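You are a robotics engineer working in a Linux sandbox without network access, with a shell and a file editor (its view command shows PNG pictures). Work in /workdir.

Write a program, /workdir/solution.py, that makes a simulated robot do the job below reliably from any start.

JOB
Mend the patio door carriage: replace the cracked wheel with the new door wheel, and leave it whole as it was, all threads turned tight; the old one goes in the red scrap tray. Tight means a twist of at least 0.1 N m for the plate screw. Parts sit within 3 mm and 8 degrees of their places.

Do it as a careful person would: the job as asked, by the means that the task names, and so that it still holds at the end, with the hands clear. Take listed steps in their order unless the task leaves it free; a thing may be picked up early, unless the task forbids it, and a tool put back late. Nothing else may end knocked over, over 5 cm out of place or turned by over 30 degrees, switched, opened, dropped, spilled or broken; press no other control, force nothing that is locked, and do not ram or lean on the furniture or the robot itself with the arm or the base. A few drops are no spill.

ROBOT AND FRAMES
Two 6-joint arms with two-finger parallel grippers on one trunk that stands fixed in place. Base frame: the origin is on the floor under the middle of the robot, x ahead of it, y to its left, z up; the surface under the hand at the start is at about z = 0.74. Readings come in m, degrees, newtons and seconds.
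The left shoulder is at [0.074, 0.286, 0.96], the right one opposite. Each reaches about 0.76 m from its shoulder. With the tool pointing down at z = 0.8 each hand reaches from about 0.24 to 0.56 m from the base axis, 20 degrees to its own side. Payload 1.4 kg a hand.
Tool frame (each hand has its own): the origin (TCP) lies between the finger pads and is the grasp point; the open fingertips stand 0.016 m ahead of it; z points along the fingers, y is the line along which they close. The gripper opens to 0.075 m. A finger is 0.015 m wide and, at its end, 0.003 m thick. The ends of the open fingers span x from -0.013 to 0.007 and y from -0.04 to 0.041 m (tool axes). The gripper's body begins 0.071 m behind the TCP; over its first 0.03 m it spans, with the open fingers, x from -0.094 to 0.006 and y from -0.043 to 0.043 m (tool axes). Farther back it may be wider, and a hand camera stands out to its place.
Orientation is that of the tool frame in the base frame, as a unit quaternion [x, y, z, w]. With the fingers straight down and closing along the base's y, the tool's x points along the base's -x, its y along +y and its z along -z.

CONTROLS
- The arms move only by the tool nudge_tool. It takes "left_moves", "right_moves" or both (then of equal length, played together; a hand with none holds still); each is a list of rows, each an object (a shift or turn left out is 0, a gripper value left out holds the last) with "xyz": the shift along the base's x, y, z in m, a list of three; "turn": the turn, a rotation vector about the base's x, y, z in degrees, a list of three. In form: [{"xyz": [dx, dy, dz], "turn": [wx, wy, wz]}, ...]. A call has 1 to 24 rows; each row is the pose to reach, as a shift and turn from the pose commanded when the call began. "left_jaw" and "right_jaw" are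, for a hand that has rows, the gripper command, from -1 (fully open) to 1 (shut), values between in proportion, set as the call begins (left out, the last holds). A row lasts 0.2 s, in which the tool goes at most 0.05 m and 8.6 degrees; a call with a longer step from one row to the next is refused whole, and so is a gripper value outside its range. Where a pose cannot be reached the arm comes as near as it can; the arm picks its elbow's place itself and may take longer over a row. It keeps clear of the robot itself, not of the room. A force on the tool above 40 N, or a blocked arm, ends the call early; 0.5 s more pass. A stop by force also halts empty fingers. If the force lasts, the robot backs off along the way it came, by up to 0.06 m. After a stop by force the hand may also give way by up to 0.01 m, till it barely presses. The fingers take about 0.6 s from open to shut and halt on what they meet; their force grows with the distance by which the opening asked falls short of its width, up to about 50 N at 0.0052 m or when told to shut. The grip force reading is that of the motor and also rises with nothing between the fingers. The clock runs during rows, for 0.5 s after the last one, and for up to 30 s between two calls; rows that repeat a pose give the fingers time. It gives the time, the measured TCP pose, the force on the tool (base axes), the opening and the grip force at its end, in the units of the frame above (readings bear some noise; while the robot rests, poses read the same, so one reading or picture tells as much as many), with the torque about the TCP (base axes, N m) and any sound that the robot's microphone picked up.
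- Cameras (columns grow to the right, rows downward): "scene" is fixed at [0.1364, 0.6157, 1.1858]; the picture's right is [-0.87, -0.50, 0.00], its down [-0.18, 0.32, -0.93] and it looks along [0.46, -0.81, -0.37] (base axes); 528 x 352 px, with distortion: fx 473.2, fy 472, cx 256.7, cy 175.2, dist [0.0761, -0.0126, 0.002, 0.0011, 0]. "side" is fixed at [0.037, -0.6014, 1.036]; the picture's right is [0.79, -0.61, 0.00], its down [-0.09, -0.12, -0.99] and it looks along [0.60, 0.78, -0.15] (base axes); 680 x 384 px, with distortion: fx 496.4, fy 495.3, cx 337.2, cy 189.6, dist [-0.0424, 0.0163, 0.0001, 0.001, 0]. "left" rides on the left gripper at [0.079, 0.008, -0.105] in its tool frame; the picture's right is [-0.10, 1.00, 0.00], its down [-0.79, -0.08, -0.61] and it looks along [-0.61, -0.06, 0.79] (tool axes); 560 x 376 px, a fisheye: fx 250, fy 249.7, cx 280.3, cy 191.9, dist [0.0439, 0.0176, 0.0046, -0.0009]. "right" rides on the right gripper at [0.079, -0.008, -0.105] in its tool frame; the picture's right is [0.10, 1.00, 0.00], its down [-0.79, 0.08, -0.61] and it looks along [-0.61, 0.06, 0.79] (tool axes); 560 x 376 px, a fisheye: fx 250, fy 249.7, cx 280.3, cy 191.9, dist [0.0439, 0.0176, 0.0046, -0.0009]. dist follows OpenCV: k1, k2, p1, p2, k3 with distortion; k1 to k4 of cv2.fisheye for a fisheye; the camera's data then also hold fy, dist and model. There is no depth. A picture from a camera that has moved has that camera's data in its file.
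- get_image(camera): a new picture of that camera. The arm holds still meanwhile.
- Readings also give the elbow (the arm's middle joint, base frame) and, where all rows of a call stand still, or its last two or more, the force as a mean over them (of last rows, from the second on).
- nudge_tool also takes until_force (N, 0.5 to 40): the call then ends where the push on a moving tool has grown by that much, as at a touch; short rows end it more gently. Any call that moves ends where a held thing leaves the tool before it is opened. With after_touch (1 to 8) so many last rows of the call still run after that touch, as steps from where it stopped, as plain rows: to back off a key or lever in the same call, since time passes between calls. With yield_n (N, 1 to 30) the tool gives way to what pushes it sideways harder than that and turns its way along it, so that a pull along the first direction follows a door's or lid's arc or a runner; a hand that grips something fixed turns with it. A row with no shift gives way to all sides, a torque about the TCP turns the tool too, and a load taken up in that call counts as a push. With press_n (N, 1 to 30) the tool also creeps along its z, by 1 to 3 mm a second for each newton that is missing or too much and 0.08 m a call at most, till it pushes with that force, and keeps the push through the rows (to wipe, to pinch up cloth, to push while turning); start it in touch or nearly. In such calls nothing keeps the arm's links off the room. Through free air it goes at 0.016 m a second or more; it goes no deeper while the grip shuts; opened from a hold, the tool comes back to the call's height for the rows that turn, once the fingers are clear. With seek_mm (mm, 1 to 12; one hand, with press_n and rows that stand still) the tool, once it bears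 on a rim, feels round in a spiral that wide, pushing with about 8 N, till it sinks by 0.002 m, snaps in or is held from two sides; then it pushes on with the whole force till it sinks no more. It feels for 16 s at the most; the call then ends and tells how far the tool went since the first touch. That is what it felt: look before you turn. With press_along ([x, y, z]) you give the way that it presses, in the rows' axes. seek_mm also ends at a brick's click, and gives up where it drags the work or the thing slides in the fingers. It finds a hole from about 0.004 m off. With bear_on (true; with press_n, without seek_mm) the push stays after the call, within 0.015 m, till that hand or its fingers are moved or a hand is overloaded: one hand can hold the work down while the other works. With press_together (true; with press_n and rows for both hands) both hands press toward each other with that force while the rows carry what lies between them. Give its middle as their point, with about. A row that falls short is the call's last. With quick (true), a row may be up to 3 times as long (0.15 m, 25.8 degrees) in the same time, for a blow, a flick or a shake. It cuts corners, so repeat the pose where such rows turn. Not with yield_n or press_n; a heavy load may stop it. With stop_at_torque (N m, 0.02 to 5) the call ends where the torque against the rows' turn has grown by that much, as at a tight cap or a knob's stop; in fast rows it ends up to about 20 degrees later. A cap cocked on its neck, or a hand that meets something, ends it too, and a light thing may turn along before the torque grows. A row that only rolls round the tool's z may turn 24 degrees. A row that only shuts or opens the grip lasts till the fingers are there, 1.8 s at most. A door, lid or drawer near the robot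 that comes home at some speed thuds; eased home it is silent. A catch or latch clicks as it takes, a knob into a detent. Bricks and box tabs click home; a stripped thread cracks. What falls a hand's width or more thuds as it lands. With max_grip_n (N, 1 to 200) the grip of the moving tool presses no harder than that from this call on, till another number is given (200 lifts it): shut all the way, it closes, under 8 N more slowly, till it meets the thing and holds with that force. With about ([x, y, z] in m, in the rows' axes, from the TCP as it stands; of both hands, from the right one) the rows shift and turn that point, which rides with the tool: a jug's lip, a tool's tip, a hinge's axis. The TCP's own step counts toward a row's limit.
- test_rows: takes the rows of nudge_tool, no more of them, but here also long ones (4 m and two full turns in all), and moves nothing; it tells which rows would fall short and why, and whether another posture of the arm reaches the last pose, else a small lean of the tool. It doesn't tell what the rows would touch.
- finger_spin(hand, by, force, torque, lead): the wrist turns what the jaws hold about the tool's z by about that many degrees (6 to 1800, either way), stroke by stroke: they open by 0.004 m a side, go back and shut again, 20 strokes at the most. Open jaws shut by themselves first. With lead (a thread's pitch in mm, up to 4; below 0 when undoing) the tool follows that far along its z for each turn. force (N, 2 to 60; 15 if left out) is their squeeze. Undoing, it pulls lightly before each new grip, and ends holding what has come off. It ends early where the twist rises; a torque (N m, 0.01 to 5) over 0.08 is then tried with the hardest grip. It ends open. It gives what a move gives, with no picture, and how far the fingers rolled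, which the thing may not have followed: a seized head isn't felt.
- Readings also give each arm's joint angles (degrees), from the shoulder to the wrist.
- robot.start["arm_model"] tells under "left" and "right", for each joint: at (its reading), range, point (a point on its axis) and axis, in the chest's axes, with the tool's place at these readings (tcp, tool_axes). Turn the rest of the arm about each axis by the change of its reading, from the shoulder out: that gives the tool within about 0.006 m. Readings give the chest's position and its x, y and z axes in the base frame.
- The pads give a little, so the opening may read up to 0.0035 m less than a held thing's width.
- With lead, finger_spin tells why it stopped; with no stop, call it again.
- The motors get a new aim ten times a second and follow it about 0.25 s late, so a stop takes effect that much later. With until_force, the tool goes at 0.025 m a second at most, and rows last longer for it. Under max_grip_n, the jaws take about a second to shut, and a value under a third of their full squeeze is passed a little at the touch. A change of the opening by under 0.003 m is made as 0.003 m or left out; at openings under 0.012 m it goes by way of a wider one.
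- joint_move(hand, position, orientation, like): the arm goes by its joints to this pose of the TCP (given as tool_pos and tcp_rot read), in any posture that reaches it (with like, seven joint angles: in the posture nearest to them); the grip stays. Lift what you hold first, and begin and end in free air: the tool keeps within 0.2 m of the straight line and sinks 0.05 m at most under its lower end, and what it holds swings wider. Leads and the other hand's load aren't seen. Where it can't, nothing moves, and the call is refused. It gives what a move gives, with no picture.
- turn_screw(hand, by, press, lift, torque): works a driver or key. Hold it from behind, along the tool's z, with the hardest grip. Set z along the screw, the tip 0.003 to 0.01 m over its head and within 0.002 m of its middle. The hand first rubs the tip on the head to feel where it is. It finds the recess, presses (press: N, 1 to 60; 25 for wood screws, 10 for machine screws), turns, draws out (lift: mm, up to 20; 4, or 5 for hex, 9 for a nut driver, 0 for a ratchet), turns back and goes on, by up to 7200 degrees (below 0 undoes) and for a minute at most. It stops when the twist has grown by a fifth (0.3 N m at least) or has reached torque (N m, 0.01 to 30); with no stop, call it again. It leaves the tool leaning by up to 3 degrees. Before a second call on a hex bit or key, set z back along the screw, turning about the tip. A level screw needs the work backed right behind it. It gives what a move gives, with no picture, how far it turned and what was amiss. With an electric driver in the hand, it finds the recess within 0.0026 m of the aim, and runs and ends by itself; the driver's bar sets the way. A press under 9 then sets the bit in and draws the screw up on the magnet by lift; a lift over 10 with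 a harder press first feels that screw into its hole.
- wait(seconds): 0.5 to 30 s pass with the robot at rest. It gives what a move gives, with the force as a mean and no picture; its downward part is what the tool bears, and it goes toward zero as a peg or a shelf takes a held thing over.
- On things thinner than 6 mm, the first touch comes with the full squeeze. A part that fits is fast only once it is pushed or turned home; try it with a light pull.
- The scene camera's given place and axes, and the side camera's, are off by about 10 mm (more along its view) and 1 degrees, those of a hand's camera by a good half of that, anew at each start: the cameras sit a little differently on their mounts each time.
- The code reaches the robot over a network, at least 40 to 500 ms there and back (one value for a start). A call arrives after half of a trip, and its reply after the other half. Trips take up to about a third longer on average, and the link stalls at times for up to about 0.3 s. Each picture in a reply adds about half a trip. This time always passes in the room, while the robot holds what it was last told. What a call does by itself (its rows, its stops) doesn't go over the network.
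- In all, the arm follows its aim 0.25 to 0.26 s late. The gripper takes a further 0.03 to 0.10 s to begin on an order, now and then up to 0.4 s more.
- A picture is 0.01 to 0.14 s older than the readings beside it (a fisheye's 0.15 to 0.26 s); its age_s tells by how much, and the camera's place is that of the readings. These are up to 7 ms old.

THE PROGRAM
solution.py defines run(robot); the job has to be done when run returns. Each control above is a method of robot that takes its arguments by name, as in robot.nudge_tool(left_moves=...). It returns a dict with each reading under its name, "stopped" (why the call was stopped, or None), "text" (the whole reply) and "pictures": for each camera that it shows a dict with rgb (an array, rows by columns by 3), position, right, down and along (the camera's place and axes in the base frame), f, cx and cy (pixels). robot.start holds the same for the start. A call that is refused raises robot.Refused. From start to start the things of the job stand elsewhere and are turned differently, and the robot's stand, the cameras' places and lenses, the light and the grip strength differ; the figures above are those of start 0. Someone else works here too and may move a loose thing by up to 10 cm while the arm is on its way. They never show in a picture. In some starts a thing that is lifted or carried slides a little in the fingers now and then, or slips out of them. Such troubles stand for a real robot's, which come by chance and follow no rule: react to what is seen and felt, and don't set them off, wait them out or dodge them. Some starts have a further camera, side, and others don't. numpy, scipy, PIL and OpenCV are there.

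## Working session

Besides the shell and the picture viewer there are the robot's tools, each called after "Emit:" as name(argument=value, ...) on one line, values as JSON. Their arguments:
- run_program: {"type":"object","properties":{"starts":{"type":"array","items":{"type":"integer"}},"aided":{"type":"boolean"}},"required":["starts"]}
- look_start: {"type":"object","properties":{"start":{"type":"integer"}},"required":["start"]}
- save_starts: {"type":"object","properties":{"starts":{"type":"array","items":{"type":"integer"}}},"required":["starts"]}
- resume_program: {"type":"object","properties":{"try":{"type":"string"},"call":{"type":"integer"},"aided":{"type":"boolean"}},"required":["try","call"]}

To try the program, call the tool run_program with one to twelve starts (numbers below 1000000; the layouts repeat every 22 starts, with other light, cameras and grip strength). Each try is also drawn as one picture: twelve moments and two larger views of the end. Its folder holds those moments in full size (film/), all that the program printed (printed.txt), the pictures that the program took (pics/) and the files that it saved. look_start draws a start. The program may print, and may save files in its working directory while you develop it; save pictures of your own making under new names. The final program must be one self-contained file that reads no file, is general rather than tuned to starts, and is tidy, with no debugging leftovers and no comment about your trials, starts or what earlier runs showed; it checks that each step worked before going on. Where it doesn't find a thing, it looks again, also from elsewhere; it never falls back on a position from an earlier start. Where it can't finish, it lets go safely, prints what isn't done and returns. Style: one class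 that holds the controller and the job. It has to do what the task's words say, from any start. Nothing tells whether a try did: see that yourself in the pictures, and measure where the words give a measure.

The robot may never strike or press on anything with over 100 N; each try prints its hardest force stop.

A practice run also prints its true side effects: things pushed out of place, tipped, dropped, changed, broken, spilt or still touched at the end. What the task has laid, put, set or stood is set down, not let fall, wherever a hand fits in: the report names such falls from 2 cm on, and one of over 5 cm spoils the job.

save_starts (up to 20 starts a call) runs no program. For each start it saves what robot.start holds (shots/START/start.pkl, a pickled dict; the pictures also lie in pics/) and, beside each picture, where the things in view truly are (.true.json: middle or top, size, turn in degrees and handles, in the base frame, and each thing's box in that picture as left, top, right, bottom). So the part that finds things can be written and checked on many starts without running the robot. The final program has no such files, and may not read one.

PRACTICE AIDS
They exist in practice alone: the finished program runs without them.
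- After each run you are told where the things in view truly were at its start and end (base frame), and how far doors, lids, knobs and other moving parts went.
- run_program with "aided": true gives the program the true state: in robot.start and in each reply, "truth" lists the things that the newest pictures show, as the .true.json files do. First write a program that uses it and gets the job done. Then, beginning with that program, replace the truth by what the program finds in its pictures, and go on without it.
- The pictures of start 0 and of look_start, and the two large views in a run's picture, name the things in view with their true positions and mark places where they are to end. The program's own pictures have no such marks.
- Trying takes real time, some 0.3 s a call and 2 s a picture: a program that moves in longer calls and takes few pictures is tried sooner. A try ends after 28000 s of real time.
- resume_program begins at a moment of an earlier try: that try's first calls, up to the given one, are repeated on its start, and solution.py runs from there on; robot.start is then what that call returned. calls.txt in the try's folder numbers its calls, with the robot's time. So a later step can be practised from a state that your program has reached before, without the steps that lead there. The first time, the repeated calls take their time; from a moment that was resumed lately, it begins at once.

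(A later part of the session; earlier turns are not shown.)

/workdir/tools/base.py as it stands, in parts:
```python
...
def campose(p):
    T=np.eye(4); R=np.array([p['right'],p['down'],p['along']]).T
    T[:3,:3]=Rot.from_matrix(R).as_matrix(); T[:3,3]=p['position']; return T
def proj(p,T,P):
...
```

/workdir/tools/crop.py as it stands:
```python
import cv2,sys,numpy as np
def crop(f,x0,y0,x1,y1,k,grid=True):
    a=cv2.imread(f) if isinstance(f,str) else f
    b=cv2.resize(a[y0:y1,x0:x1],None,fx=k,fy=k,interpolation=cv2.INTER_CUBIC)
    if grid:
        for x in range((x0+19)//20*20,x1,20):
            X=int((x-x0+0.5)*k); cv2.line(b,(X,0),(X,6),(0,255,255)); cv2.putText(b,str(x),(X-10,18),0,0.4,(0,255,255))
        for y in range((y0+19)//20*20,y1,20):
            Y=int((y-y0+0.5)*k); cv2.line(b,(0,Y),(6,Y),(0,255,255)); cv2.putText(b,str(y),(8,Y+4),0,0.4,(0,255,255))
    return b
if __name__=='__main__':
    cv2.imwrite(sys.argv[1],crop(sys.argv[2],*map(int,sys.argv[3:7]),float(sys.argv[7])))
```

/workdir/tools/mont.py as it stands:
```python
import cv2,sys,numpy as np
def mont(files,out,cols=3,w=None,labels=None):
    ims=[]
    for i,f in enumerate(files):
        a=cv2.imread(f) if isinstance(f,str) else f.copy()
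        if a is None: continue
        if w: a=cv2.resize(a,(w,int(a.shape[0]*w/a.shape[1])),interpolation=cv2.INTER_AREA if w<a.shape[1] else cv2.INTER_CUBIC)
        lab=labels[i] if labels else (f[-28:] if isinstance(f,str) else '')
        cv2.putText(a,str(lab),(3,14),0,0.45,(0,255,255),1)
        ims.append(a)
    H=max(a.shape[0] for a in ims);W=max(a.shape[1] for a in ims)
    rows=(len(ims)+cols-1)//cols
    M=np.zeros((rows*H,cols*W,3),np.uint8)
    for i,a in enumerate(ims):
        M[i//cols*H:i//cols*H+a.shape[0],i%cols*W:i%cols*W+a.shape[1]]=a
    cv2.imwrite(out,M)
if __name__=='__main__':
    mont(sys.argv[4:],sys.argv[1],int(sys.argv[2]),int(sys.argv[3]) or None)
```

```bash
cd /workdir; cat > src/a_geom.py <<'E'
"""Mends the patio door carriage: swaps the cracked wheel for the new one."""
import cv2
import numpy as np
from scipy.optimize import least_squares
from scipy.spatial import ConvexHull
from scipy.spatial.transform import Rotation

MM = 0.001
DEG = np.pi / 180
UP = np.array([0.0, 0.0, 1.0])


# ---------------------------------------------------------------- poses (4 x 4 matrices)

def pose(xyz=(0, 0, 0), rotvec=(0, 0, 0)):
    out = np.eye(4)
    out[:3, :3] = cv2.Rodrigues(np.array(rotvec, float))[0]
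    out[:3, 3] = xyz
    return out


def inv(a):
    out = np.eye(4)
    out[:3, :3] = a[:3, :3].T
    out[:3, 3] = -a[:3, :3].T @ a[:3, 3]
    return out


def apply(a, points):
    return np.asarray(points, float) @ a[:3, :3].T + a[:3, 3]


def twist(step, pivot):
    """The motion that turns by step[3:] about the pivot and shifts by step[:3]."""
    out = pose(rotvec=step[3:6])
    out[:3, 3] = pivot - out[:3, :3] @ pivot + step[:3]
    return out


def gap(to, start):
    """Shift and rotation vector from one pose to another."""
    turn = Rotation.from_matrix(to[:3, :3] @ start[:3, :3].T).as_rotvec()
    return np.concatenate([to[:3, 3] - start[:3, 3], turn])


def moved(a, step):
    return twist(np.asarray(step, float), a[:3, 3]) @ a


def raised(a, height):
    return pose((0, 0, height)) @ a


def heading(a):
    return np.arctan2(a[1, 0] - a[0, 1], a[0, 0] + a[1, 1])


def standing(xyz, yaw=0.0):
    return pose(xyz, (0, 0, yaw))


def hand_pose(xyz, yaw=0.0, pitch=0.0):
    """Fingers down, tipped forward by pitch, and turned about the vertical by yaw."""
    return standing(xyz, yaw) @ pose(rotvec=(0, np.pi - pitch, 0))


def unit(v):
    return v / (np.linalg.norm(v, axis=-1, keepdims=True) + 1e-12)


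def norm(v):
    return np.linalg.norm(v, axis=-1)

E
cat > src/b_vision.py <<'E'

# ---------------------------------------------------------------- shapes
# A shape is a list of pieces. A piece may have: "planes", a convex solid that hides what is behind it;
# "edges", points with tangents; "side", the wall of an upright cylinder, whose outline depends on the view.

def solid(corners):
    return {"planes": np.unique(ConvexHull(corners).equations.round(7), axis=0), "corners": np.array(corners)}


def line(a, b, step=4 * MM, trim=1 * MM):
    a, b = np.array(a, float), np.array(b, float)
    length = norm(b - a)
    count = max(1, int(round(length / step)))
    along = (trim + (np.arange(count) + 0.5) / count * (length - 2 * trim))[:, None]
    return {"edges": np.hstack([a + along * unit(b - a), np.tile(unit(b - a), (count, 1))])}


def circle(x, y, z, radius, count=24):
    angle = (np.arange(count) + 0.5) * 2 * np.pi / count
    c, s, o = np.cos(angle), np.sin(angle), np.zeros(count)
    return {"edges": np.stack([x + radius * c, y + radius * s, z + o, -s, c, o], 1)}


def outline(corners, **spacing):
    return [line(a, b, **spacing) for a, b in zip(corners, list(corners[1:]) + [corners[0]])]


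def rectangle(x0, x1, y0, y1, z):
    return [(x0, y0, z), (x1, y0, z), (x1, y1, z), (x0, y1, z)]


def box(x0, x1, y0, y1, z0, z1, edges="tbs", **spacing):
    """A box with the edges of its (t)op, (b)ottom and (s)ides."""
    low, high = rectangle(x0, x1, y0, y1, z0), rectangle(x0, x1, y0, y1, z1)
    out = [solid(low + high)]
    out += outline(high, **spacing) if "t" in edges else []
    out += outline(low, **spacing) if "b" in edges else []
    out += [line(a, b, **spacing) for a, b in zip(low, high)] if "s" in edges else []
    return out


def disc(x, y, z0, z1, radius, edges="tbs", count=24, step=3 * MM):
    """An upright cylinder with the edges of its (t)op, (b)ottom and (s)ide."""
    out = [solid(np.vstack([circle(x, y, z, radius, 16)["edges"][:, :3] for z in (z0, z1)]))]
    out += [circle(x, y, z, radius, count) for z, key in ((z1, "t"), (z0, "b")) if key in edges]
    if "s" in edges:
        out.append({"side": (x, y, radius, line((0, 0, z0), (0, 0, z1), step, 0)["edges"][:, 2])})
    return out


def edge_points(shape, eye):
    """Points and tangents of a shape's edges for an eye in the shape's frame."""
    rows = [piece["edges"] for piece in shape if "edges" in piece]
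    for x, y, radius, heights in (piece["side"] for piece in shape if "side" in piece):
        facing = np.arctan2(eye[1] - y, eye[0] - x)
        half = np.arccos(min(1.0, radius / (np.hypot(eye[0] - x, eye[1] - y) + 1e-9)))
        for angle in (facing - half, facing + half):
            rows.append([(x + radius * np.cos(angle), y + radius * np.sin(angle), z, 0, 0, 1) for z in heights])
    return np.vstack(rows)


def hidden(eye, points, shape, at, margin=-0.25 * MM):
    """Which points the shape's solids, grown by the margin, hide from the eye."""
    back = inv(at)
    eye, points = apply(back, eye), apply(back, points)
    out = np.zeros(len(points), bool)
    for planes in (piece["planes"] for piece in shape if "planes" in piece):
        outside = planes[:, :3] @ eye + planes[:, 3] - margin
        rate = (points - eye) @ planes[:, :3].T
        cross = -outside / np.where(np.abs(rate) < 1e-12, 1e-12, rate)
        enter = np.where(rate < 0, cross, 0).max(1).clip(0)
        leave = np.where(rate >= 0, cross, 1).min(1).clip(None, 1)
        out |= enter < leave
    return out


# ---------------------------------------------------------------- pictures
# A view is a picture's dict with "pose", the camera's best known pose, and "screens", what may block the view.

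def make_view(picture):
    view = dict(picture)
    axes = np.array([picture["right"], picture["down"], picture["along"]]).T
    view["read"] = pose(picture["position"], Rotation.from_matrix(axes).as_rotvec())
    view["pose"] = view["read"].copy()
    view["screens"] = []
    view["image"] = cv2.GaussianBlur(np.asarray(picture["rgb"], np.float32), (0, 0), 0.6)
    return view


def project(view, points):
    p = apply(inv(view["pose"]), points)
    k = view.get("dist", np.zeros(5))
    if view.get("model") == "fisheye":
        radius = np.hypot(p[..., 0], p[..., 1]) + 1e-12
        angle = np.arctan2(radius, p[..., 2])
        a2 = angle ** 2
        scale = angle * (1 + a2 * (k[0] + a2 * (k[1] + a2 * (k[2] + a2 * k[3])))) / radius
        x, y = p[..., 0] * scale, p[..., 1] * scale
        off = angle > 1.15
    else:
        a, b = p[..., 0] / p[..., 2], p[..., 1] / p[..., 2]
        r2 = a * a + b * b
        scale = 1 + r2 * (k[0] + r2 * (k[1] + r2 * k[4]))
        x = a * scale + 2 * k[2] * a * b + k[3] * (r2 + 2 * a * a)
        y = b * scale + k[2] * (r2 + 2 * b * b) + 2 * k[3] * a * b
        off = (p[..., 2] <= 0) | (r2 > 1.2)
    pixels = np.stack([view["f"] * x + view["cx"], view.get("fy", view["f"]) * y + view["cy"]], -1)
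    pixels[off] = -1000
    return pixels


def in_frame(view, pixels, border=3):
    rows, columns = view["image"].shape[:2]
    return ((pixels > border) & (pixels < (columns - 1 - border, rows - 1 - border))).all(-1)


def in_sight(view, points):
    flat = np.reshape(points, (-1, 3))
    seen = in_frame(view, project(view, flat))
    for shape, at, margin in view["screens"]:
        seen[seen] = ~hidden(view["pose"][:3, 3], flat[seen], shape, at, margin)
    return seen.reshape(np.shape(points)[:-1])


def sample(image, pixels):
    flat = np.asarray(pixels, np.float32).reshape(-1, 2)
    padded = np.zeros((-(-len(flat) // 512) * 512 or 512, 2), np.float32)
    padded[:len(flat)] = flat
    out = cv2.remap(image, padded.reshape(-1, 512, 2), None, cv2.INTER_LINEAR, borderMode=cv2.BORDER_REPLICATE)
    return out.reshape(len(padded), -1)[:len(flat)].reshape(np.shape(pixels)[:-1] + image.shape[2:])


def visible_edges(view, shape, at):
    """The shape's edge points that the view should show, in the shape's frame, with their normals in the picture."""
    eye = view["pose"][:3, 3]
    edges = edge_points(shape, apply(inv(at), eye))
    points = apply(at, edges[:, :3])
    keep = in_sight(view, points)
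    keep[keep] = ~hidden(eye, points[keep], shape, at)
    edges, points = edges[keep], points[keep]
    tangents = unit(project(view, points + 1e-5 * edges[:, 3:] @ at[:3, :3].T) - project(view, points))
    return edges[:, :3], tangents[:, ::-1] * (1, -1)


def edge_strength(view, pixels, normals, reach):
    """Colour change per pixel across each edge point, at half-pixel offsets along its normal."""
    offsets = np.arange(-np.ceil(2 * reach) - 2, np.ceil(2 * reach) + 3) / 2
    across = pixels[:, None] + offsets[None, :, None] * normals[:, None]
    along = (normals[:, ::-1] * (1, -1))[:, None]
    colours = sum(sample(view["image"], across + k * along) for k in (-1, 0, 1)) / 3
    return offsets[1:-1], norm(colours[:, 2:] - colours[:, :-2])


def find_edges(view, pixels, normals, reach):
    """For each edge point the offset of the likeliest edge along its normal, and that edge's weight."""
    offsets, strength = edge_strength(view, pixels, normals, reach)
    before, here, after = strength[:, :-2], strength[:, 1:-1], strength[:, 2:]
    peaks = (here >= before) & (here > after) & (here > 4)
    merit = peaks * np.sqrt(here.clip(0, 60)) * np.exp(-1.5 * (offsets[1:-1] / reach) ** 2)
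    index = (np.arange(len(pixels)), merit.argmax(1))
    bend = np.minimum(before[index] - 2 * here[index] + after[index], -1e-6)
    offset = offsets[1:-1][index[1]] + (0.25 * (before[index] - after[index]) / bend).clip(-0.25, 0.25)
    return offset, peaks[index] * ((here[index] - 4) / 14).clip(0, 1)


def spread(shift, turn):
    """Covariance of a twist from its standard deviations in mm and degrees (one value or three each)."""
    return np.diag(np.concatenate([np.ones(3) * shift * MM, np.ones(3) * turn * DEG]) ** 2)


def fit(views, shape, guess, doubt, pivot=None, start=None, reaches=(5, 3.5, 2.5, 2, 1.5, 1.5)):
    """Lays the shape's edges on those in the views. doubt is the covariance of the guess, as a twist about the pivot.

    Returns the pose "at", its covariance "doubt", the "share" of the edges that was found and their "count".
    """
    pivot = guess[:3, 3] if pivot is None else pivot
    prior = np.linalg.inv(doubt)
    step = np.zeros(6) if start is None else np.array(start, float)
    nudges = 1e-5 * np.eye(6)
    result = {"at": guess, "doubt": doubt, "share": 0.0, "count": 0.0, "step": np.zeros(6), "surprise": 0.0}
    for reach in reaches:
        at = twist(step, pivot) @ guess
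        nudged = np.array([twist(step + nudge, pivot) @ guess for nudge in nudges])
        slopes, offsets, weights = [np.zeros((0, 6))], [[]], [[]]
        for view in views:
            local, normals = visible_edges(view, shape, at)
            if len(local):
                pixels = project(view, apply(at, local))
                shifted = project(view, local @ nudged[:, :3, :3].transpose(0, 2, 1) + nudged[:, None, :3, 3])
                slopes.append((((shifted - pixels) * normals).sum(-1) / 1e-5).T.clip(-1e5, 1e5))
                offset, weight = find_edges(view, pixels, normals, reach)
                offsets.append(offset)
                weights.append(weight)
        slopes, offsets, weights = np.vstack(slopes), np.concatenate(offsets), np.concatenate(weights)
        if len(offsets) < 6:
            return result
        change = np.zeros(6)
        for width in (reach, reach * 0.6, reach * 0.4, reach * 0.4):
            trust = weights / (1 + ((offsets - slopes @ change) / width) ** 2) ** 2
            information = slopes.T @ (slopes * trust[:, None]) + prior
            change = np.linalg.solve(information, slopes.T @ (trust * offsets) - prior @ step)
        step = step + change
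        count = float((weights * np.exp(-0.5 * ((offsets - slopes @ change) / 0.6) ** 2)).sum())
        result = {"at": twist(step, pivot) @ guess, "doubt": np.linalg.inv(information), "step": step,
                  "share": count / len(offsets), "count": count, "surprise": float(step @ prior @ step)}
    return result


def search(views, shape, guess, doubt, pivot=None, draws=1500, tries=4):
    """Like fit, but first looks through all the poses that the doubt allows for good places to start from."""
    pivot = guess[:3, 3] if pivot is None else pivot
    root = np.linalg.cholesky(doubt)
    rng = np.random.default_rng(0)
    seen = [(view,) + visible_edges(view, shape, guess) for view in views]
    seen = [(view, local[::len(local) // 150 + 1], normals[::len(local) // 150 + 1])
            for view, local, normals in seen if len(local)]

    def merit(draw, blur):
        steps = draw @ root.T
        turns = Rotation.from_rotvec(steps[:, 3:]).as_matrix().transpose(0, 2, 1)
        total = -0.004 * (draw ** 2).sum(1)
        for view, local, normals in seen:
            pixels = project(view, (apply(guess, local) - pivot) @ turns + pivot + steps[:, None, :3])
            total += sample_edge_map(view, blur, pixels, normals).mean(1) / len(seen)
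        return total

    crowd = rng.normal(size=(draws, 6))
    crowd[0] = 0
    leaders = crowd[np.argsort(-merit(crowd, 3.0))[:12]]
    for blur, stride in ((3.0, 0.4), (3.0, 0.25), (2.0, 0.2), (2.0, 0.12), (1.0, 0.1), (1.0, 0.05)):
        crowd = leaders[:, None] + stride * rng.normal(size=(len(leaders), 50, 6)) * (np.arange(50) > 0)[:, None]
        merits = merit(crowd.reshape(-1, 6), blur).reshape(len(leaders), -1)
        leaders = crowd[np.arange(len(leaders)), merits.argmax(1)][np.argsort(-merits.max(1))]
    fits = [fit(views, shape, guess, doubt, pivot, root @ draw) for draw in leaders[:tries]]
    return max(fits, key=lambda found: found["share"] - 0.002 * found["surprise"])


def sample_edge_map(view, blur, pixels, normals):
    """How much edge of the right direction lies near each pixel."""
    maps = view.setdefault("edge maps", {})
    if blur not in maps:
        dx, dy = (cv2.Sobel(view["image"], cv2.CV_32F, k, 1 - k) / 8 for k in (1, 0))
        xx, yy, xy = (dx * dx).sum(-1), (dy * dy).sum(-1), (dx * dy).sum(-1)
        size = np.sqrt(xx + yy) + 1e-6
        weight = ((size - 3) / 12).clip(0, 1) / size ** 2
        layers = np.dstack([(xx + yy) * weight, (xx - yy) * weight, 2 * xy * weight]).astype(np.float32)
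        maps[blur] = cv2.GaussianBlur(layers, (0, 0), blur) * (1 + blur) / 2
    nx, ny = normals[:, 0], normals[:, 1]
    layers = sample(maps[blur], pixels)
    aligned = layers[..., 1] * (nx * nx - ny * ny) + layers[..., 2] * 2 * nx * ny
    return np.minimum(0.8 * aligned + 0.2 * layers[..., 0], 0.7) * in_frame(view, pixels)

E
cat > tools/dev.py <<'E'
import sys,glob,json,pickle,time,os
_fs=sorted(glob.glob('/workdir/src/[a-y]_*.py'))
exec(''.join(open(f).read() for f in _fs))
np.set_printoptions(precision=4,suppress=True,linewidth=170)
sys.path.insert(0,'/workdir/tools')
from mont import mont
from crop import crop
def load(f):
    d=json.load(open(f[:-4]+'.json')); d['rgb']=cv2.imread(f)[...,::-1].copy(); d['file']=f
    return make_view(d)
def draw(view,items,k=3,roi=None,pad=15,col=(0,255,0)):
    pts=[project(view,apply(at,visible_edges(view,sh,at)[0])) for sh,at in items]
    allp=np.vstack(pts+[np.zeros((0,2))])
    H,W=view['rgb'].shape[:2]
    if roi is None:
        roi=(0,0,W,H) if not len(allp) else (int(max(0,allp[:,0].min()-pad)),int(max(0,allp[:,1].min()-pad)),int(min(W,allp[:,0].max()+pad)),int(min(H,allp[:,1].max()+pad)))
    if k>20: k=min(k/(roi[2]-roi[0]),0.75*k/(roi[3]-roi[1]))
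    b=crop(np.ascontiguousarray(view['rgb'][...,::-1]),*roi,k)
    for i,p in enumerate(pts):
        for u in p:
            cv2.circle(b,tuple(np.round(((u-roi[:2]+0.5)*k-0.5)*16).astype(int).tolist()),16,[col,(255,0,255),(0,255,255),(255,255,0)][i%4],-1,cv2.LINE_AA,4)
    return b
def fmt(g): return np.round(np.r_[g[:3]/MM,g[3:]/DEG],2)
E
cat > tools/t1.py <<'E'
exec(open('/workdir/tools/dev.py').read())
def fixture(d):
    s=box(-d['bx'],d['bx'],-d['by'],d['by'],0,d['h1'])+box(-d['sx'],d['sx'],-d['sy'],d['sy'],d['h1'],d['h2'])
    for k in(-1,1):
        s+=box(-.023,.023,*sorted((k*d['ey'],k*.105)),d['h2'],.0405,edges='bs')
        s+=[circle(-.006,k*.04,.045,d['hole'],16)]
        s+=disc(0,k*.094,.045,.047,d['head'],'t',12)
        s+=disc(-.006,k*.04,.016,.032,.021,'')
    s+=box(-.023,.023,-.105,.105,d['p0'],.045,'t')
    s+=box(d['rx0'],d['rx1'],-d['ry'],d['ry'],.045,.057,'t')
    return s
D=dict(bx=.043,by=.128,h1=.008,sx=.033,sy=.114,h2=.014,ey=.083,hole=.006,head=.0053,p0=.039,rx0=-.0057,rx1=.0055,ry=.025)
C=pose((.49,-.1,.74))
def fingers(view,hand):
    # rough picture-space screen for the open gripper
    sg=1 if hand=='left' else -1
    cam=np.eye(4); cam[:3,:3]=Rotation.from_matrix(np.array([[-.1*sg,1,0],[-.79,-.08*sg,-.61],[-.61,-.06*sg,.79]]).T).as_matrix(); cam[:3,3]=[.079,.008*sg,-.105]
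    T=view['pose']@inv(cam)
    s=[solid([(x,k*y,z) for x,y,z in [(.005,.0375,.016),(-.01,.0375,.016),(.005,.041,.016),(-.01,.041,.016),(.006,.0375,-.071),(-.07,.0375,-.071),(.006,.06,-.071),(-.07,.06,-.071)]]) for k in(-1,1)]
    s+=box(-.094,.006,-.05,.05,-.2,-.065,'')
    view['screens']=[(s,T,.004)]
    return T
if __name__=='__main__':
  fs=sorted(f for f in glob.glob('runs/00[34]_start0/pics/*.png') if ('000_' not in f or '003_start' in f) and('right' in f or 'left' in f))
  sh=fixture(D); out=[];ims=[]
  for f in fs:
    v=load(f); T=fingers(v,'left' if 'left' in f else 'right'); t=time.time()
    r=search([v],sh,C,spread(7,2.5),pivot=T[:3,3])
    U=C@inv(r['at'])
    print(f[5:],round(r['share'],2),int(r['count']),fmt(gap(U@T,T)),fmt(np.sqrt(np.diag(r['doubt']))),round(time.time()-t,1))
    out.append((f,U@v['pose'],r['share'],r['count']))
  pickle.dump(out,open('view/poses.pkl','wb'))
E
python3 tools/t1.py
```

```text
003_start0/pics/000_left.png 0.67 277 [-2.33 -2.85 -0.14 -0.55 -2.92  4.86] [2.72 2.13 2.79 0.33 0.63 0.3 ] 0.2
003_start0/pics/000_right.png 0.69 268 [ 1.48 -4.86 -1.34 -1.65  0.17 -2.09] [2.64 3.28 2.27 0.51 0.59 0.37] 0.2
003_start0/pics/003_right.png 0.67 331 [-2.38 -8.79  2.37 -1.3  -0.64 -1.85] [1.39 1.47 0.66 0.33 0.4  0.18] 0.2
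003_start0/pics/006_right.png 0.66 353 [ 2.62 -6.89  5.61 -1.6   2.55 -1.68] [0.56 0.71 0.34 0.24 0.25 0.11] 0.2
003_start0/pics/008_right.png 0.67 350 [ 1.46 -7.61  3.31 -1.29  2.06 -1.62] [0.26 0.35 0.24 0.18 0.17 0.07] 0.2
003_start0/pics/010_right.png 0.68 354 [ 1.89 -6.35  6.13 -1.19  2.84 -1.7 ] [0.43 0.38 0.41 0.18 0.25 0.1 ] 0.2
003_start0/pics/013_right.png 0.64 342 [  2.22 -11.08   3.24  -1.14   2.53  -1.54] [0.39 0.48 0.33 0.17 0.23 0.11] 0.2
003_start0/pics/015_right.png 0.57 333 [ 0.64 -4.03  4.36 -1.99 -0.08 -2.05] [0.47 0.54 0.4  0.25 0.21 0.09] 0.2
003_start0/pics/018_right.png 0.66 395 [-4.32 -6.28  4.8  -1.03  0.06 -1.41] [0.32 0.5  0.33 0.18 0.16 0.07] 0.2
003_start0/pics/020_right.png 0.71 464 [-2.42 -4.66  4.01 -0.91  0.16 -1.67] [0.78 0.97 0.84 0.29 0.23 0.12] 0.2
003_start0/pics/023_right.png 0.7 363 [-1.42 -3.68  2.05  0.85  2.78 -1.73] [1.09 0.44 1.12 0.21 0.29 0.12] 0.2
003_start0/pics/025_right.png 0.75 149 [-3.25 -4.9  -0.4   0.82  1.52 -1.33] [0.99 0.62 0.69 0.27 0.46 0.24] 0.1
004_start0/pics/003_right.png 0.61 258 [ 1.6  -5.85  5.67 -2.12  1.59 -2.92] [1.13 1.11 0.69 0.3  0.43 0.18] 0.2
004_start0/pics/006_right.png 0.61 251 [ -1.67 -11.88  -0.39  -0.69  -0.14  -1.54] [0.32 0.55 0.45 0.16 0.46 0.23] 0.2
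004_start0/pics/008_right.png 0.64 321 [-2.09 -8.53 -0.07 -0.17  1.65 -1.1 ] [0.42 0.29 0.37 0.11 0.27 0.19] 0.2
004_start0/pics/010_right.png 0.62 313 [ 1.47 -6.04  6.54 -1.31  2.16 -1.76] [0.55 0.48 0.53 0.2  0.32 0.13] 0.2
004_start0/pics/013_right.png 0.63 365 [ 1.82 -5.94  2.94 -0.09  0.59 -1.39] [0.3  0.23 0.47 0.17 0.19 0.07] 0.2
004_start0/pics/015_right.png 0.64 329 [ 1.24 -5.95  3.61 -0.6   0.44 -1.58] [0.23 0.27 0.36 0.14 0.19 0.07] 0.2
004_start0/pics/017_right.png 0.66 319 [-14.31 -13.98 -12.33  -1.66   4.06  -1.79] [0.22 0.21 0.29 0.15 0.16 0.05] 0.2
004_start0/pics/020_right.png 0.41 166 [-3.41 -6.44  5.87 -0.57 -0.99 -1.15] [0.18 0.22 0.3  0.16 0.17 0.08] 0.2
004_start0/pics/022_right.png 0.58 266 [ -9.14 -11.72  -1.32  -1.02   0.94  -1.67] [0.11 0.17 0.19 0.13 0.12 0.06] 0.2
004_start0/pics/024_right.png 0.65 401 [ 2.66 -4.69  5.27 -0.13 -0.61 -1.51] [0.85 0.57 0.89 0.24 0.29 0.11] 0.2
004_start0/pics/027_right.png 0.65 251 [-1.41 -0.4   2.02  1.26  1.77 -1.03] [1.03 0.6  1.59 0.38 0.29 0.19] 0.1
004_start0/pics/029_right.png 0.57 71 [-4.5   1.63 -0.52  0.62  0.27 -1.54] [4.05 1.5  2.28 0.7  0.63 1.01] 0.1
004_start0/pics/031_right.png 0.8 56 [-6.94 -0.65  0.78  0.26 -1.38 -1.07] [2.68 2.41 1.72 0.71 0.56 0.91] 0.1
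004_start0/pics/034_right.png 0.65 408 [-0.59 -0.42  1.79  1.58  1.85 -1.6 ] [1.16 1.13 1.39 0.18 0.38 0.12] 0.2
004_start0/pics/036_right.png 0.65 343 [ 5.86 -2.91 -4.62  1.49  0.43 -1.19] [2.58 1.1  2.62 0.28 0.52 0.24] 0.2
004_start0/pics/039_left.png 0.67 216 [ 0.92 -1.64  3.48 -0.12 -1.48  4.8 ] [2.11 0.71 1.7  0.26 0.72 0.16] 0.2
004_start0/pics/041_left.png 0.63 314 [-6.06 -1.25  6.19 -0.46 -0.28  5.48] [0.63 0.43 0.46 0.21 0.33 0.12] 0.2
004_start0/pics/044_left.png 0.54 333 [-8.09  2.05  2.21 -0.18 -0.8   5.22] [0.28 0.34 0.45 0.14 0.23 0.07] 0.2
004_start0/pics/046_left.png 0.67 366 [ 6.09 -9.71 22.15 -2.08 -2.8   5.61] [0.31 0.2  0.35 0.15 0.24 0.08] 0.2
004_start0/pics/049_left.png 0.64 359 [-8.88  5.54  4.04 -0.35 -0.84  5.03] [0.26 0.2  0.34 0.15 0.17 0.06] 0.2
004_start0/pics/051_left.png 0.57 180 [-9.53  9.21  1.62 -1.35  1.34  4.33] [0.3  0.46 0.41 0.21 0.18 0.1 ] 0.2
004_start0/pics/053_left.png 0.59 126 [-9.71  9.58  0.55 -0.68  1.4   3.18] [0.48 0.64 0.37 0.23 0.25 0.2 ] 0.2
```

```bash
cd /workdir; cat >> tools/dev.py <<'E'
def bundle(make,D,views,ats,free,iters=6,doubt=None,reach=2,shared=False,quiet=False):
    """refine dims D[free] and per-view (or shared) poses"""
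    D=dict(D); ats=[a.copy() for a in ats]
    nv=1 if shared else len(views)
    P=np.linalg.inv(spread(20,10) if doubt is None else doubt)
    for it in range(iters):
        sh=make(D); shs=[make({**D,k:D[k]+1e-7}) for k in free]
        n=len(free)+6*nv; H=np.zeros((n,n)); g=np.zeros(n); res=[]
        for i,(v,at) in enumerate(zip(views,ats)):
            j=0 if shared else i
            eye=v['pose'][:3,3]; le=apply(inv(at),eye)
            E=edge_points(sh,le); pts=apply(at,E[:,:3]); keep=in_sight(v,pts)&~hidden(eye,pts,sh,at)
            if keep.sum()<3: continue
            pts=pts[keep]; u=project(v,pts); t=unit(project(v,pts+1e-5*E[keep,3:]@at[:3,:3].T)-u); nn=t[:,::-1]*(1,-1)
            off,w=find_edges(v,u,nn,reach); w=w/(1+(off/(0.4*reach))**2)**2
            J=np.zeros((len(u),n))
            for a,s2 in enumerate(shs):
                E2=edge_points(s2,le)
                if len(E2)==len(E): J[:,a]=((project(v,apply(at,E2[keep,:3]))-u)*nn).sum(1)/1e-7
            for a in range(6):
                J[:,len(free)+6*j+a]=((project(v,apply(twist(1e-6*np.eye(6)[a],at[:3,3]),pts))-u)*nn).sum(1)/1e-6
            H+=J.T@(J*w[:,None]); g+=J.T@(w*off); res.append((w*off**2).sum()/w.sum())
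        for j in range(nv): H[len(free)+6*j:len(free)+6*j+6,len(free)+6*j:len(free)+6*j+6]+=P
        H[np.arange(len(free)),np.arange(len(free))]+=1/.005**2
        x=np.linalg.solve(H,g)
        for a,k in enumerate(free): D[k]+=x[a]
        for i in range(len(views)):
            j=0 if shared else i
            ats[i]=moved(ats[i],x[len(free)+6*j:len(free)+6*j+6])
    sd=np.sqrt(np.diag(np.linalg.inv(H)))
    if not quiet: print('rms',round(float(np.sqrt(np.mean(res))),3),' '.join(f'{k}={D[k]*1000:.2f}({sd[a]*1000:.2f})' for a,k in enumerate(free)))
    return D,ats
E
cat > tools/t2.py <<'E'
__name__='x'
exec(open('/workdir/tools/t1.py').read())
def fixture(d):
    s=box(-d['bx'],d['bx'],-d['by'],d['by'],d['h0'],d['h1'])+box(-d['sx'],d['sx'],-d['sy'],d['sy'],d['h1'],d['h2'])
    for k in(-1,1):
        s+=box(-d['ex'],d['ex'],*sorted((k*d['ey'],k*d['eo'])),d['h2'],.0405,edges='bs')
        s+=[circle(-.006,k*.04,.045,d['hole'],24),circle(-.006,k*.04,d['pz'],d['pin'],16)]
        s+=disc(0,k*.094,.045,.047,d['head'],'t',12)
        s+=disc(-.006,k*.04,.016,.032,.021,'')
        for m in(-1,1): s+=disc(m*d['ox'],k*d['oy'],d['h1'],d['oz'],d['or'],'t',10)
    s+=box(-d['px'],d['px'],-d['py'],d['py'],d['p0'],.045,'tb')
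    s+=box(d['rx0'],d['rx1'],-d['ry'],d['ry'],.045,d['rz'],'tb')
    return s
D.update(h0=0,ex=.023,eo=.105,pz=.045,pin=.0043,ox=.038,oy=.1215,oz=.0095,px=.023,py=.105,rz=.057); D['or']=.003
vs=[]
for f,T,sh,c in pickle.load(open('view/poses.pkl','rb')):
    if c>150 and '000_' not in f and '017_r' not in f and '046_l' not in f:
        v=load(f); v['pose']=T; fingers(v,'left' if 'left' in f else 'right'); vs.append(v)
D,ats=bundle(fixture,D,vs,[C]*len(vs),list(D),iters=10,reach=2.5)
D,ats=bundle(fixture,D,vs,ats,list(D),iters=8,reach=1.5)
sh=fixture(D)
ims=[draw(v,[(sh,a)],780) for v,a in zip(vs,ats) if any(k in v['file'] for k in('4_start0/pics/008','4_start0/pics/015','4_start0/pics/020','4_start0/pics/044'))]
mont(ims,'view/a.png',2)
pickle.dump([(v['file'],C@inv(a)@v['pose']) for v,a in zip(vs,ats)],open('view/poses2.pkl','wb'))
E
python3 tools/t2.py
```

```text
rms 0.392 bx=43.00(5.00) by=127.98(0.07) h1=6.93(0.07) sx=33.00(5.00) sy=114.31(0.08) h2=13.66(0.08) ey=83.31(0.10) hole=6.33(0.03) head=4.15(0.06) p0=37.81(0.10) rx0=-6.17(0.06) rx1=5.03(0.09) ry=25.00(5.00) h0=-0.99(0.11) ex=23.14(0.06) eo=105.63(0.09) pz=44.78(0.08) pin=4.00(0.04) ox=37.05(0.09) oy=121.46(0.10) oz=8.37(0.11) px=23.24(0.03) py=105.00(5.00) rz=56.75(0.13) or=2.53(0.06)
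rms 0.278 bx=43.00(5.00) by=127.81(0.08) h1=7.10(0.08) sx=33.00(5.00) sy=114.38(0.09) h2=13.76(0.09) ey=83.29(0.11) hole=6.34(0.04) head=4.12(0.07) p0=37.79(0.10) rx0=-6.19(0.08) rx1=4.88(0.10) ry=25.00(5.00) h0=-1.22(0.12) ex=23.14(0.07) eo=105.69(0.11) pz=44.75(5.00) pin=3.97(5.00) ox=36.67(0.11) oy=121.31(0.12) oz=8.16(0.13) px=23.27(0.03) py=105.00(5.00) rz=56.93(0.16) or=2.65(0.07)
```

View /workdir/view/a.png

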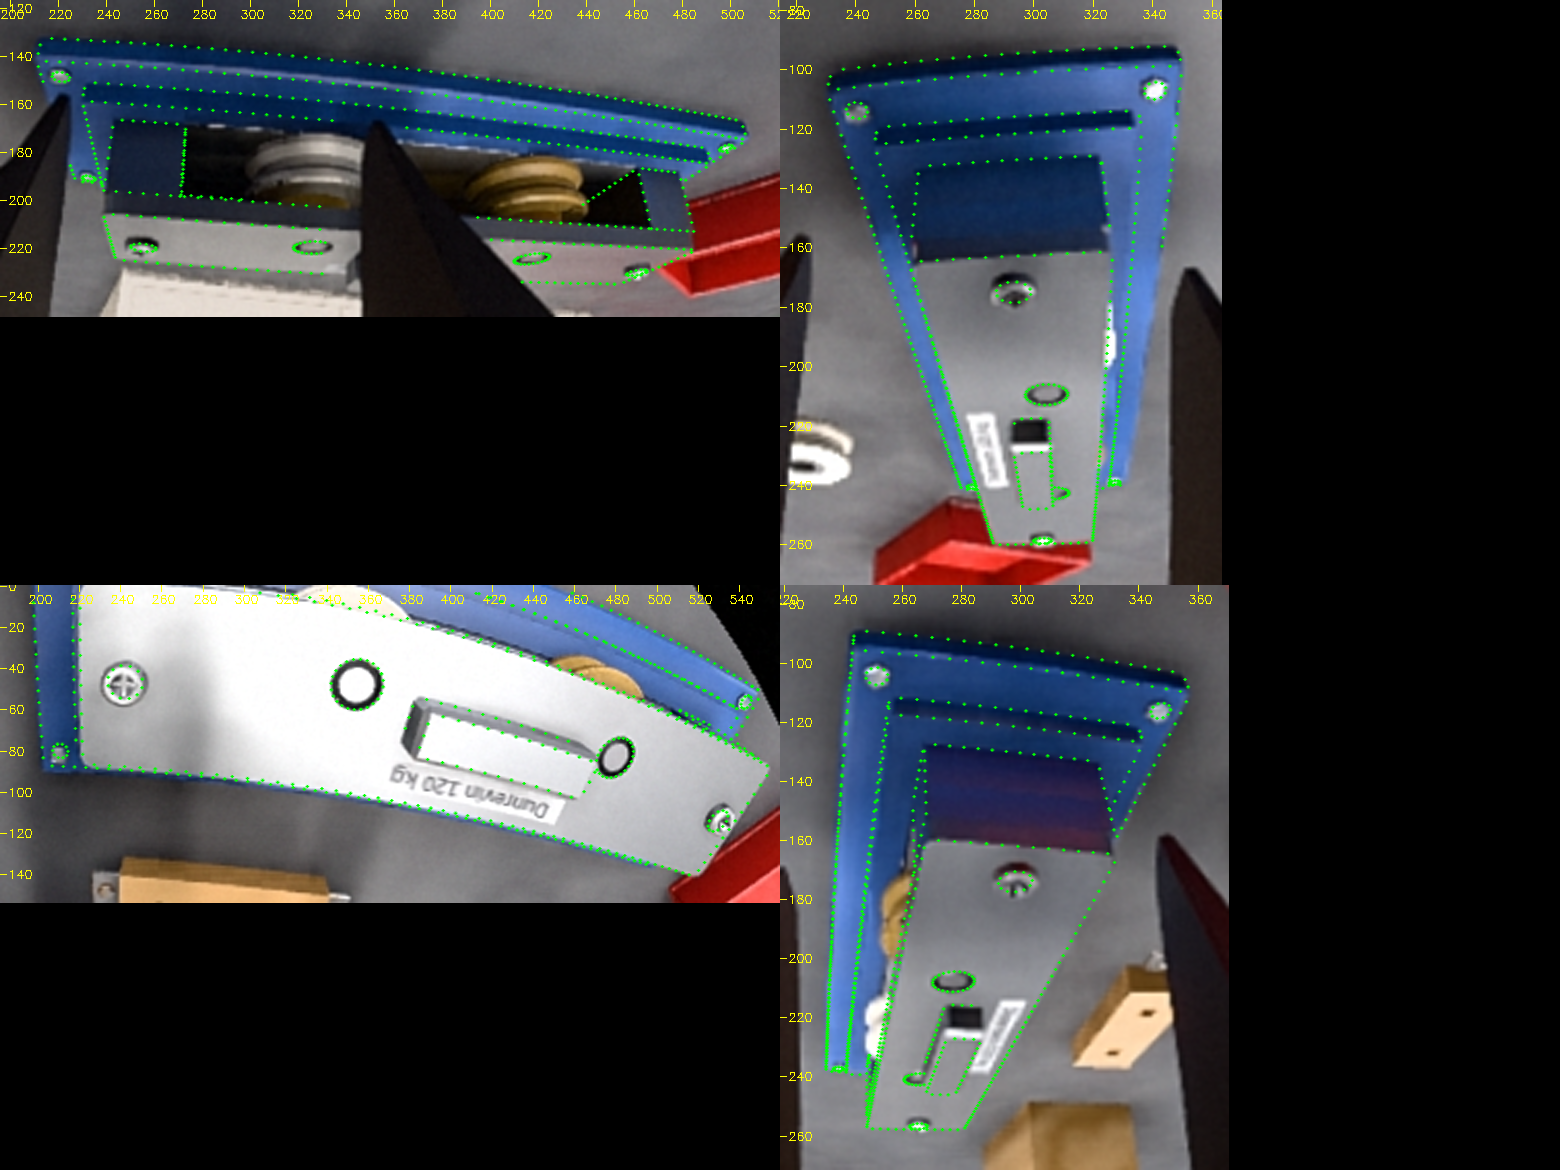

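```bash
cd /workdir; cat > src/c_arm.py <<'E'

# ---------------------------------------------------------------- arms

def make_arm(start, hand):
    """The chain of an arm's six joints, in the base frame, from the robot's own description."""
    model = start["arm_model"][hand]
    chest = pose(start["chest position"])
    chest[:3, :3] = np.array(start["chest axes"]).T
    used = [k for k, axis in enumerate(model["axis"]) if any(axis)]
    tool = pose(model["tcp"], Rotation.from_matrix(np.array(model["tool_axes"]).T).as_rotvec())
    return {"points": apply(chest, model["point"])[used], "axes": unit(np.array(model["axis"])[used] @ chest[:3, :3].T),
            "home": np.radians(model["at"])[used], "range": np.radians(model["range"])[used], "tool": chest @ tool}


def forward(arm, angles):
    """The tool's pose at these joint angles, its Jacobian, and a point on each joint's axis."""
    carry, axes, points = np.eye(4), [], []
    for point, axis, turn in zip(arm["points"], arm["axes"], angles - arm["home"]):
        axes.append(carry[:3, :3] @ axis)
        points.append(apply(carry, point))
        carry = carry @ twist(np.concatenate([np.zeros(3), axis * turn]), point)
    tool, axes, points = carry @ arm["tool"], np.array(axes), np.array(points)
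    return tool, np.hstack([np.cross(axes, tool[:3, 3] - points), axes]).T, points


def solve(arm, goal):
    """Joint angles for a tool pose, and the least room in degrees that a joint has left (below 0: out of reach)."""
    angles = arm["home"].copy()
    low, high = arm["range"].T.copy()
    low[2] = max(low[2], 16 * DEG)
    for _ in range(40):
        tool, jacobian, _ = forward(arm, angles)
        error = gap(goal, tool)
        if norm(error) < 1e-6:
            break
        change = np.linalg.solve(jacobian.T @ jacobian + 1e-6 * np.eye(6), jacobian.T @ error)
        angles = (angles + change * min(1.0, 0.5 / np.abs(change).max())).clip(low, high)
    room = np.minimum(angles - low, high - angles) * (1, 1, 0.5, 1, 1, 1)
    return angles, room.min() / DEG - norm(error) / MM

E
cat > tools/t3.py <<'E'
exec(open('/workdir/tools/dev.py').read())
st=pickle.load(open('shots/0/start.pkl','rb'))
def tool_of(o,h): return pose(o[h+'_tool_pos'],Rotation.from_quat(o[h+'_tcp_rot']).as_rotvec())
for h in('right','left'):
    arm=make_arm(st,h)
    mount=inv(arm['tool'])@make_view(st['pictures'][h])['read']
    print(h,'mount',mount[:3])
    data=[]
    for f,T in pickle.load(open('view/poses2.pkl','rb')):
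        if h in f:
            v=load(f); q,room=solve(arm,v['read']@inv(mount)); data.append((q,T,v['read'],f))
    def grav(q):
        tool,J,pts=forward(arm,q); ax=J[3:].T
        ms=[(2,(pts[1]+pts[2])/2,1.4),(3,(pts[2]+pts[3])/2,1.0),(4,pts[3],0.4),(6,apply(tool,[-.04,0,-.12]),1.0)]
        t=np.zeros(6)
        for n,c,m in ms: t[:n]+=(np.cross(c-pts[:n],[0,0,-9.8*m])*ax[:n]).sum(1)
        return t
    def model(x,q,mode):
        dq=x[:6]+(x[12:18]*grav(q) if mode>0 else 0)+(x[18:24]*np.sign(grav(q).round(3)) if mode>1 else 0)
        return forward(arm,q+dq)[0]@mount@pose(x[6:9],x[9:12])
    for mode in (0,1):
        def res(x): return np.concatenate([gap(T,model(x,q,mode))/np.r_[[.001]*3,[.3*DEG]*3] for q,T,_,_ in data]+[x/np.r_[[3*DEG]*6,[.004]*3,[.5*DEG]*3,[1*DEG]*6,[.5*DEG]*6]])
        r=least_squares(res,np.zeros(24),x_scale=.01); x=r.x
        print('off',np.round(x[:6]/DEG,2),'mount',fmt(x[6:12]),'k',np.round(x[12:18]/DEG,2))
        E=np.array([fmt(gap(T@inv(mount),model(x,q,mode)@inv(mount))) for q,T,_,_ in data]); print('rms',E.std(0))
    for (q,T,_,f),e in zip(data,E):
        q2,_=solve(arm,T@inv(mount@pose(x[6:9],x[9:12])))
        print(f[5:8],f[-13:-10],np.round(q/DEG),'dq',np.round((q2-q)/DEG,1),'g',np.round(grav(q),1))
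E
python3 tools/t3.py
```

```text
right mount [[ 0.0973 -0.7867 -0.6096  0.0803]
 [ 0.9953  0.077   0.0595 -0.0075]
 [ 0.0002 -0.6125  0.7905 -0.1051]]
off [-0.36  0.79 -0.93  1.54  0.17  1.06] mount [-3.78  4.45 -3.31  0.06 -0.3  -0.03] k [0. 0. 0. 0. 0. 0.]
rms [2.2968 2.2771 2.6178 0.3906 1.2239 0.2075]
off [-0.42  0.75  0.88  2.09  0.11  1.02] mount [-3.32  2.18 -1.34  0.03 -0.32 -0.07] k [ 0.    0.   -0.54  1.61  0.57 -0.01]
rms [2.0036 2.168  2.5069 0.435  1.2082 0.2077]
003 003 [27. 37. 63. 80. 90. 27.] dq [-0.3 -1.   1.7 -0.4  0.9  1.4] g [ 0.   9.5  4.7 -0.   0.  -0. ]
003 006 [25. 51. 55. 74. 90. 25.] dq [-0.7  4.2 -7.8  6.5 -0.2  0.7] g [ 0.  10.9  4.7 -0.   0.  -0. ]
003 008 [23. 67. 34. 80. 90. 23.] dq [ -0.5   6.7 -13.2   8.5   0.    1. ] g [ 0.  12.   4.7 -0.   0.  -0. ]
003 010 [16. 46. 71. 64. 90. 17.] dq [-0.6  3.5 -6.4  6.1 -0.3  0.8] g [ 0.  10.3  4.5 -0.1  0.   0. ]
003 013 [34. 51. 60. 60. 92. 14.] dq [-1.1  2.6 -4.7  5.  -0.7  0.4] g [ 0.  11.1  4.8  0.2 -0.  -0. ]
003 015 [ 24.  54.  48.  78.  90. -36.] dq [-0.3  0.9 -2.   2.3  0.7  1.3] g [ 0.  11.1  4.7 -0.  -0.   0. ]
003 018 [16. 50. 56. 74. 90. 55.] dq [ 0.2 -1.3  1.9 -0.6  1.   1.5] g [ 0.  10.8  4.7 -0.   0.   0. ]
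003 020 [13. 43. 54. 84. 90. 13.] dq [ 0.1 -0.2  0.   0.8  0.5  1.6] g [ 0.  10.   4.6 -0.   0.   0. ]
003 023 [-6. 21. 95. 34. 87. -5.] dq [-0.2  1.4 -3.2  4.3  0.2  1.5] g [0.  8.  5.1 0.5 0.  0. ]
004 003 [27. 37. 73. 69. 90. 27.] dq [-0.7  1.5 -2.8  3.4  0.3  1.1] g [ 0.   9.5  4.6 -0.   0.  -0. ]
004 006 [ 31.  31. 109.  19. 102.  29.] dq [-1.   0.3 -0.5  1.9 -0.2  0.5] g [ 0.   8.3  4.2  0.4 -0.1 -0. ]
004 008 [ 22.  26. 122.   4. 101.  19.] dq [-0.5  0.2 -0.2  1.6 -0.1  0.8] g [ 0.   7.4  3.9  0.5 -0.1  0. ]
004 010 [17. 40. 80. 60. 90. 17.] dq [-0.6  2.8 -5.2  5.4 -0.1  0.9] g [ 0.   9.7  4.5 -0.   0.   0. ]
004 013 [ 16.  40.  79.  57.  81. -64.] dq [-0.5 -0.  -0.2  1.   0.4  0.7] g [ 0.   9.8  4.6  0.1  0.  -0. ]
004 015 [  9.  41.  86.  46.  72. -69.] dq [-0.7  0.2 -0.6  1.5  0.2  0.5] g [0.  9.7 4.5 0.1 0.1 0. ]
004 020 [15. 67. 37. 66. 93. 14.] dq [-0.  -4.5  8.1 -4.7  0.6  0.8] g [ 0.  12.2  4.9  0.2 -0.   0. ]
004 022 [19. 76. 19. 75. 92. 13.] dq [-0.4 -6.2 13.4 -5.5  0.5  1.1] g [ 0.  12.6  4.8  0.2 -0.   0. ]
004 024 [ 8. 38. 73. 69. 91. 12.] dq [-0.1 -0.9  0.3 -0.2  0.2  1.3] g [ 0.   9.5  4.6 -0.   0.   0. ]
004 027 [-10.  37.  78.  43.  85.  -7.] dq [ 0.   0.3 -1.5  2.7 -0.2  1.2] g [ 0.   9.9  5.   0.4  0.  -0. ]
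004 034 [-23.  35.  83.  47.  63. -55.] dq [-0.6  1.  -2.7  3.6 -0.3  0.9] g [ 0.   9.4  4.9  0.3  0.2 -0. ]
004 036 [-19.   6. 106.  67.  90. -15.] dq [-0.8  1.4 -0.5  0.  -1.4  0.5] g [ 0.   5.4  4.6 -0.  -0.   0. ]
left mount [[-0.0978 -0.7867 -0.6096  0.0796]
 [ 0.9952 -0.0774 -0.0599  0.0074]
 [-0.0001 -0.6125  0.7905 -0.1051]]
off [ 0.15 -3.34  4.99 -3.81  1.44  5.19] mount [-5.77 -1.77 -2.4   0.42  0.19  0.21] k [0. 0. 0. 0. 0. 0.]
rms [1.828  1.3567 1.1594 0.3202 0.678  0.2996]
off [ 0.05 -4.24  0.13 -3.69  1.16  5.09] mount [-5.95 -3.67 -0.28  0.69  0.32  0.32] k [-0.    0.04  1.01  0.29  0.06 -0.14]
rms [1.6516 1.137  0.6724 0.185  0.6062 0.3235]
004 /03 [30. 39. 70. 71. 90.  1.] dq [-0.  -4.2  5.2 -4.5  1.4  5.4] g [ 0.   9.7  4.6 -0.   0.  -0. ]
004 /04 [39. 63. 37. 70. 90. -0.] dq [-0.1 -3.3  4.2 -2.3  0.9  5.4] g [ 0.  12.   4.9  0.2  0.  -0. ]
004 /04 [ 33.  53.  64.  50.  76. -46.] dq [ 0.1 -3.5  4.9 -3.8  1.3  5.2] g [ 0.  11.3  4.8  0.2  0.1 -0. ]
004 /04 [ 34.  57.  51.  53.  72. -60.] dq [ 0.3 -4.2  6.  -4.   1.4  5.1] g [ 0.  11.8  5.   0.4  0.1  0. ]
004 /05 [ 39.  49.  74.  12.  66. -51.] dq [-0.  -3.9  5.9 -3.8  1.1  4.4] g [ 0.  11.3  5.3  0.8  0.1  0. ]
```

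```bash
cd /workdir; cat > tools/t4.py <<'E'
__name__='x'
exec(open('/workdir/tools/t1.py').read())
C=pose((.49,-.1,.74))
blk=box(-.035,.035,-.0525,.0525,0,.07); tray=box(-.048,.048,-.06,.06,0,.028); wh=disc(0,0,0,.016,.021)
ims=[]
src=open('tools/t2.py').read(); exec(src[src.index('def fixture'):src.index('vs=[]')])
for f,T in pickle.load(open('view/poses2.pkl','rb')):
    if any(k in f for k in('3_start0/pics/008','3_start0/pics/003','3_start0/pics/010','4_start0/pics/020')):
        v=load(f); v['pose']=T; fingers(v,'right')
        ims.append(draw(v,[(fixture(D),C),(blk,standing((.601,-.344,.74),-4*DEG)),(tray,standing((.536,.13,.74),-34*DEG)),(wh,standing((.6,-.029,.74)))],1500))
cv2.imwrite('view/a.png',np.vstack([cv2.resize(i,(1400,int(i.shape[0]*1400/i.shape[1]))) for i in ims[:3]]))
E
python3 tools/t4.py
```

```text
(no output)
```

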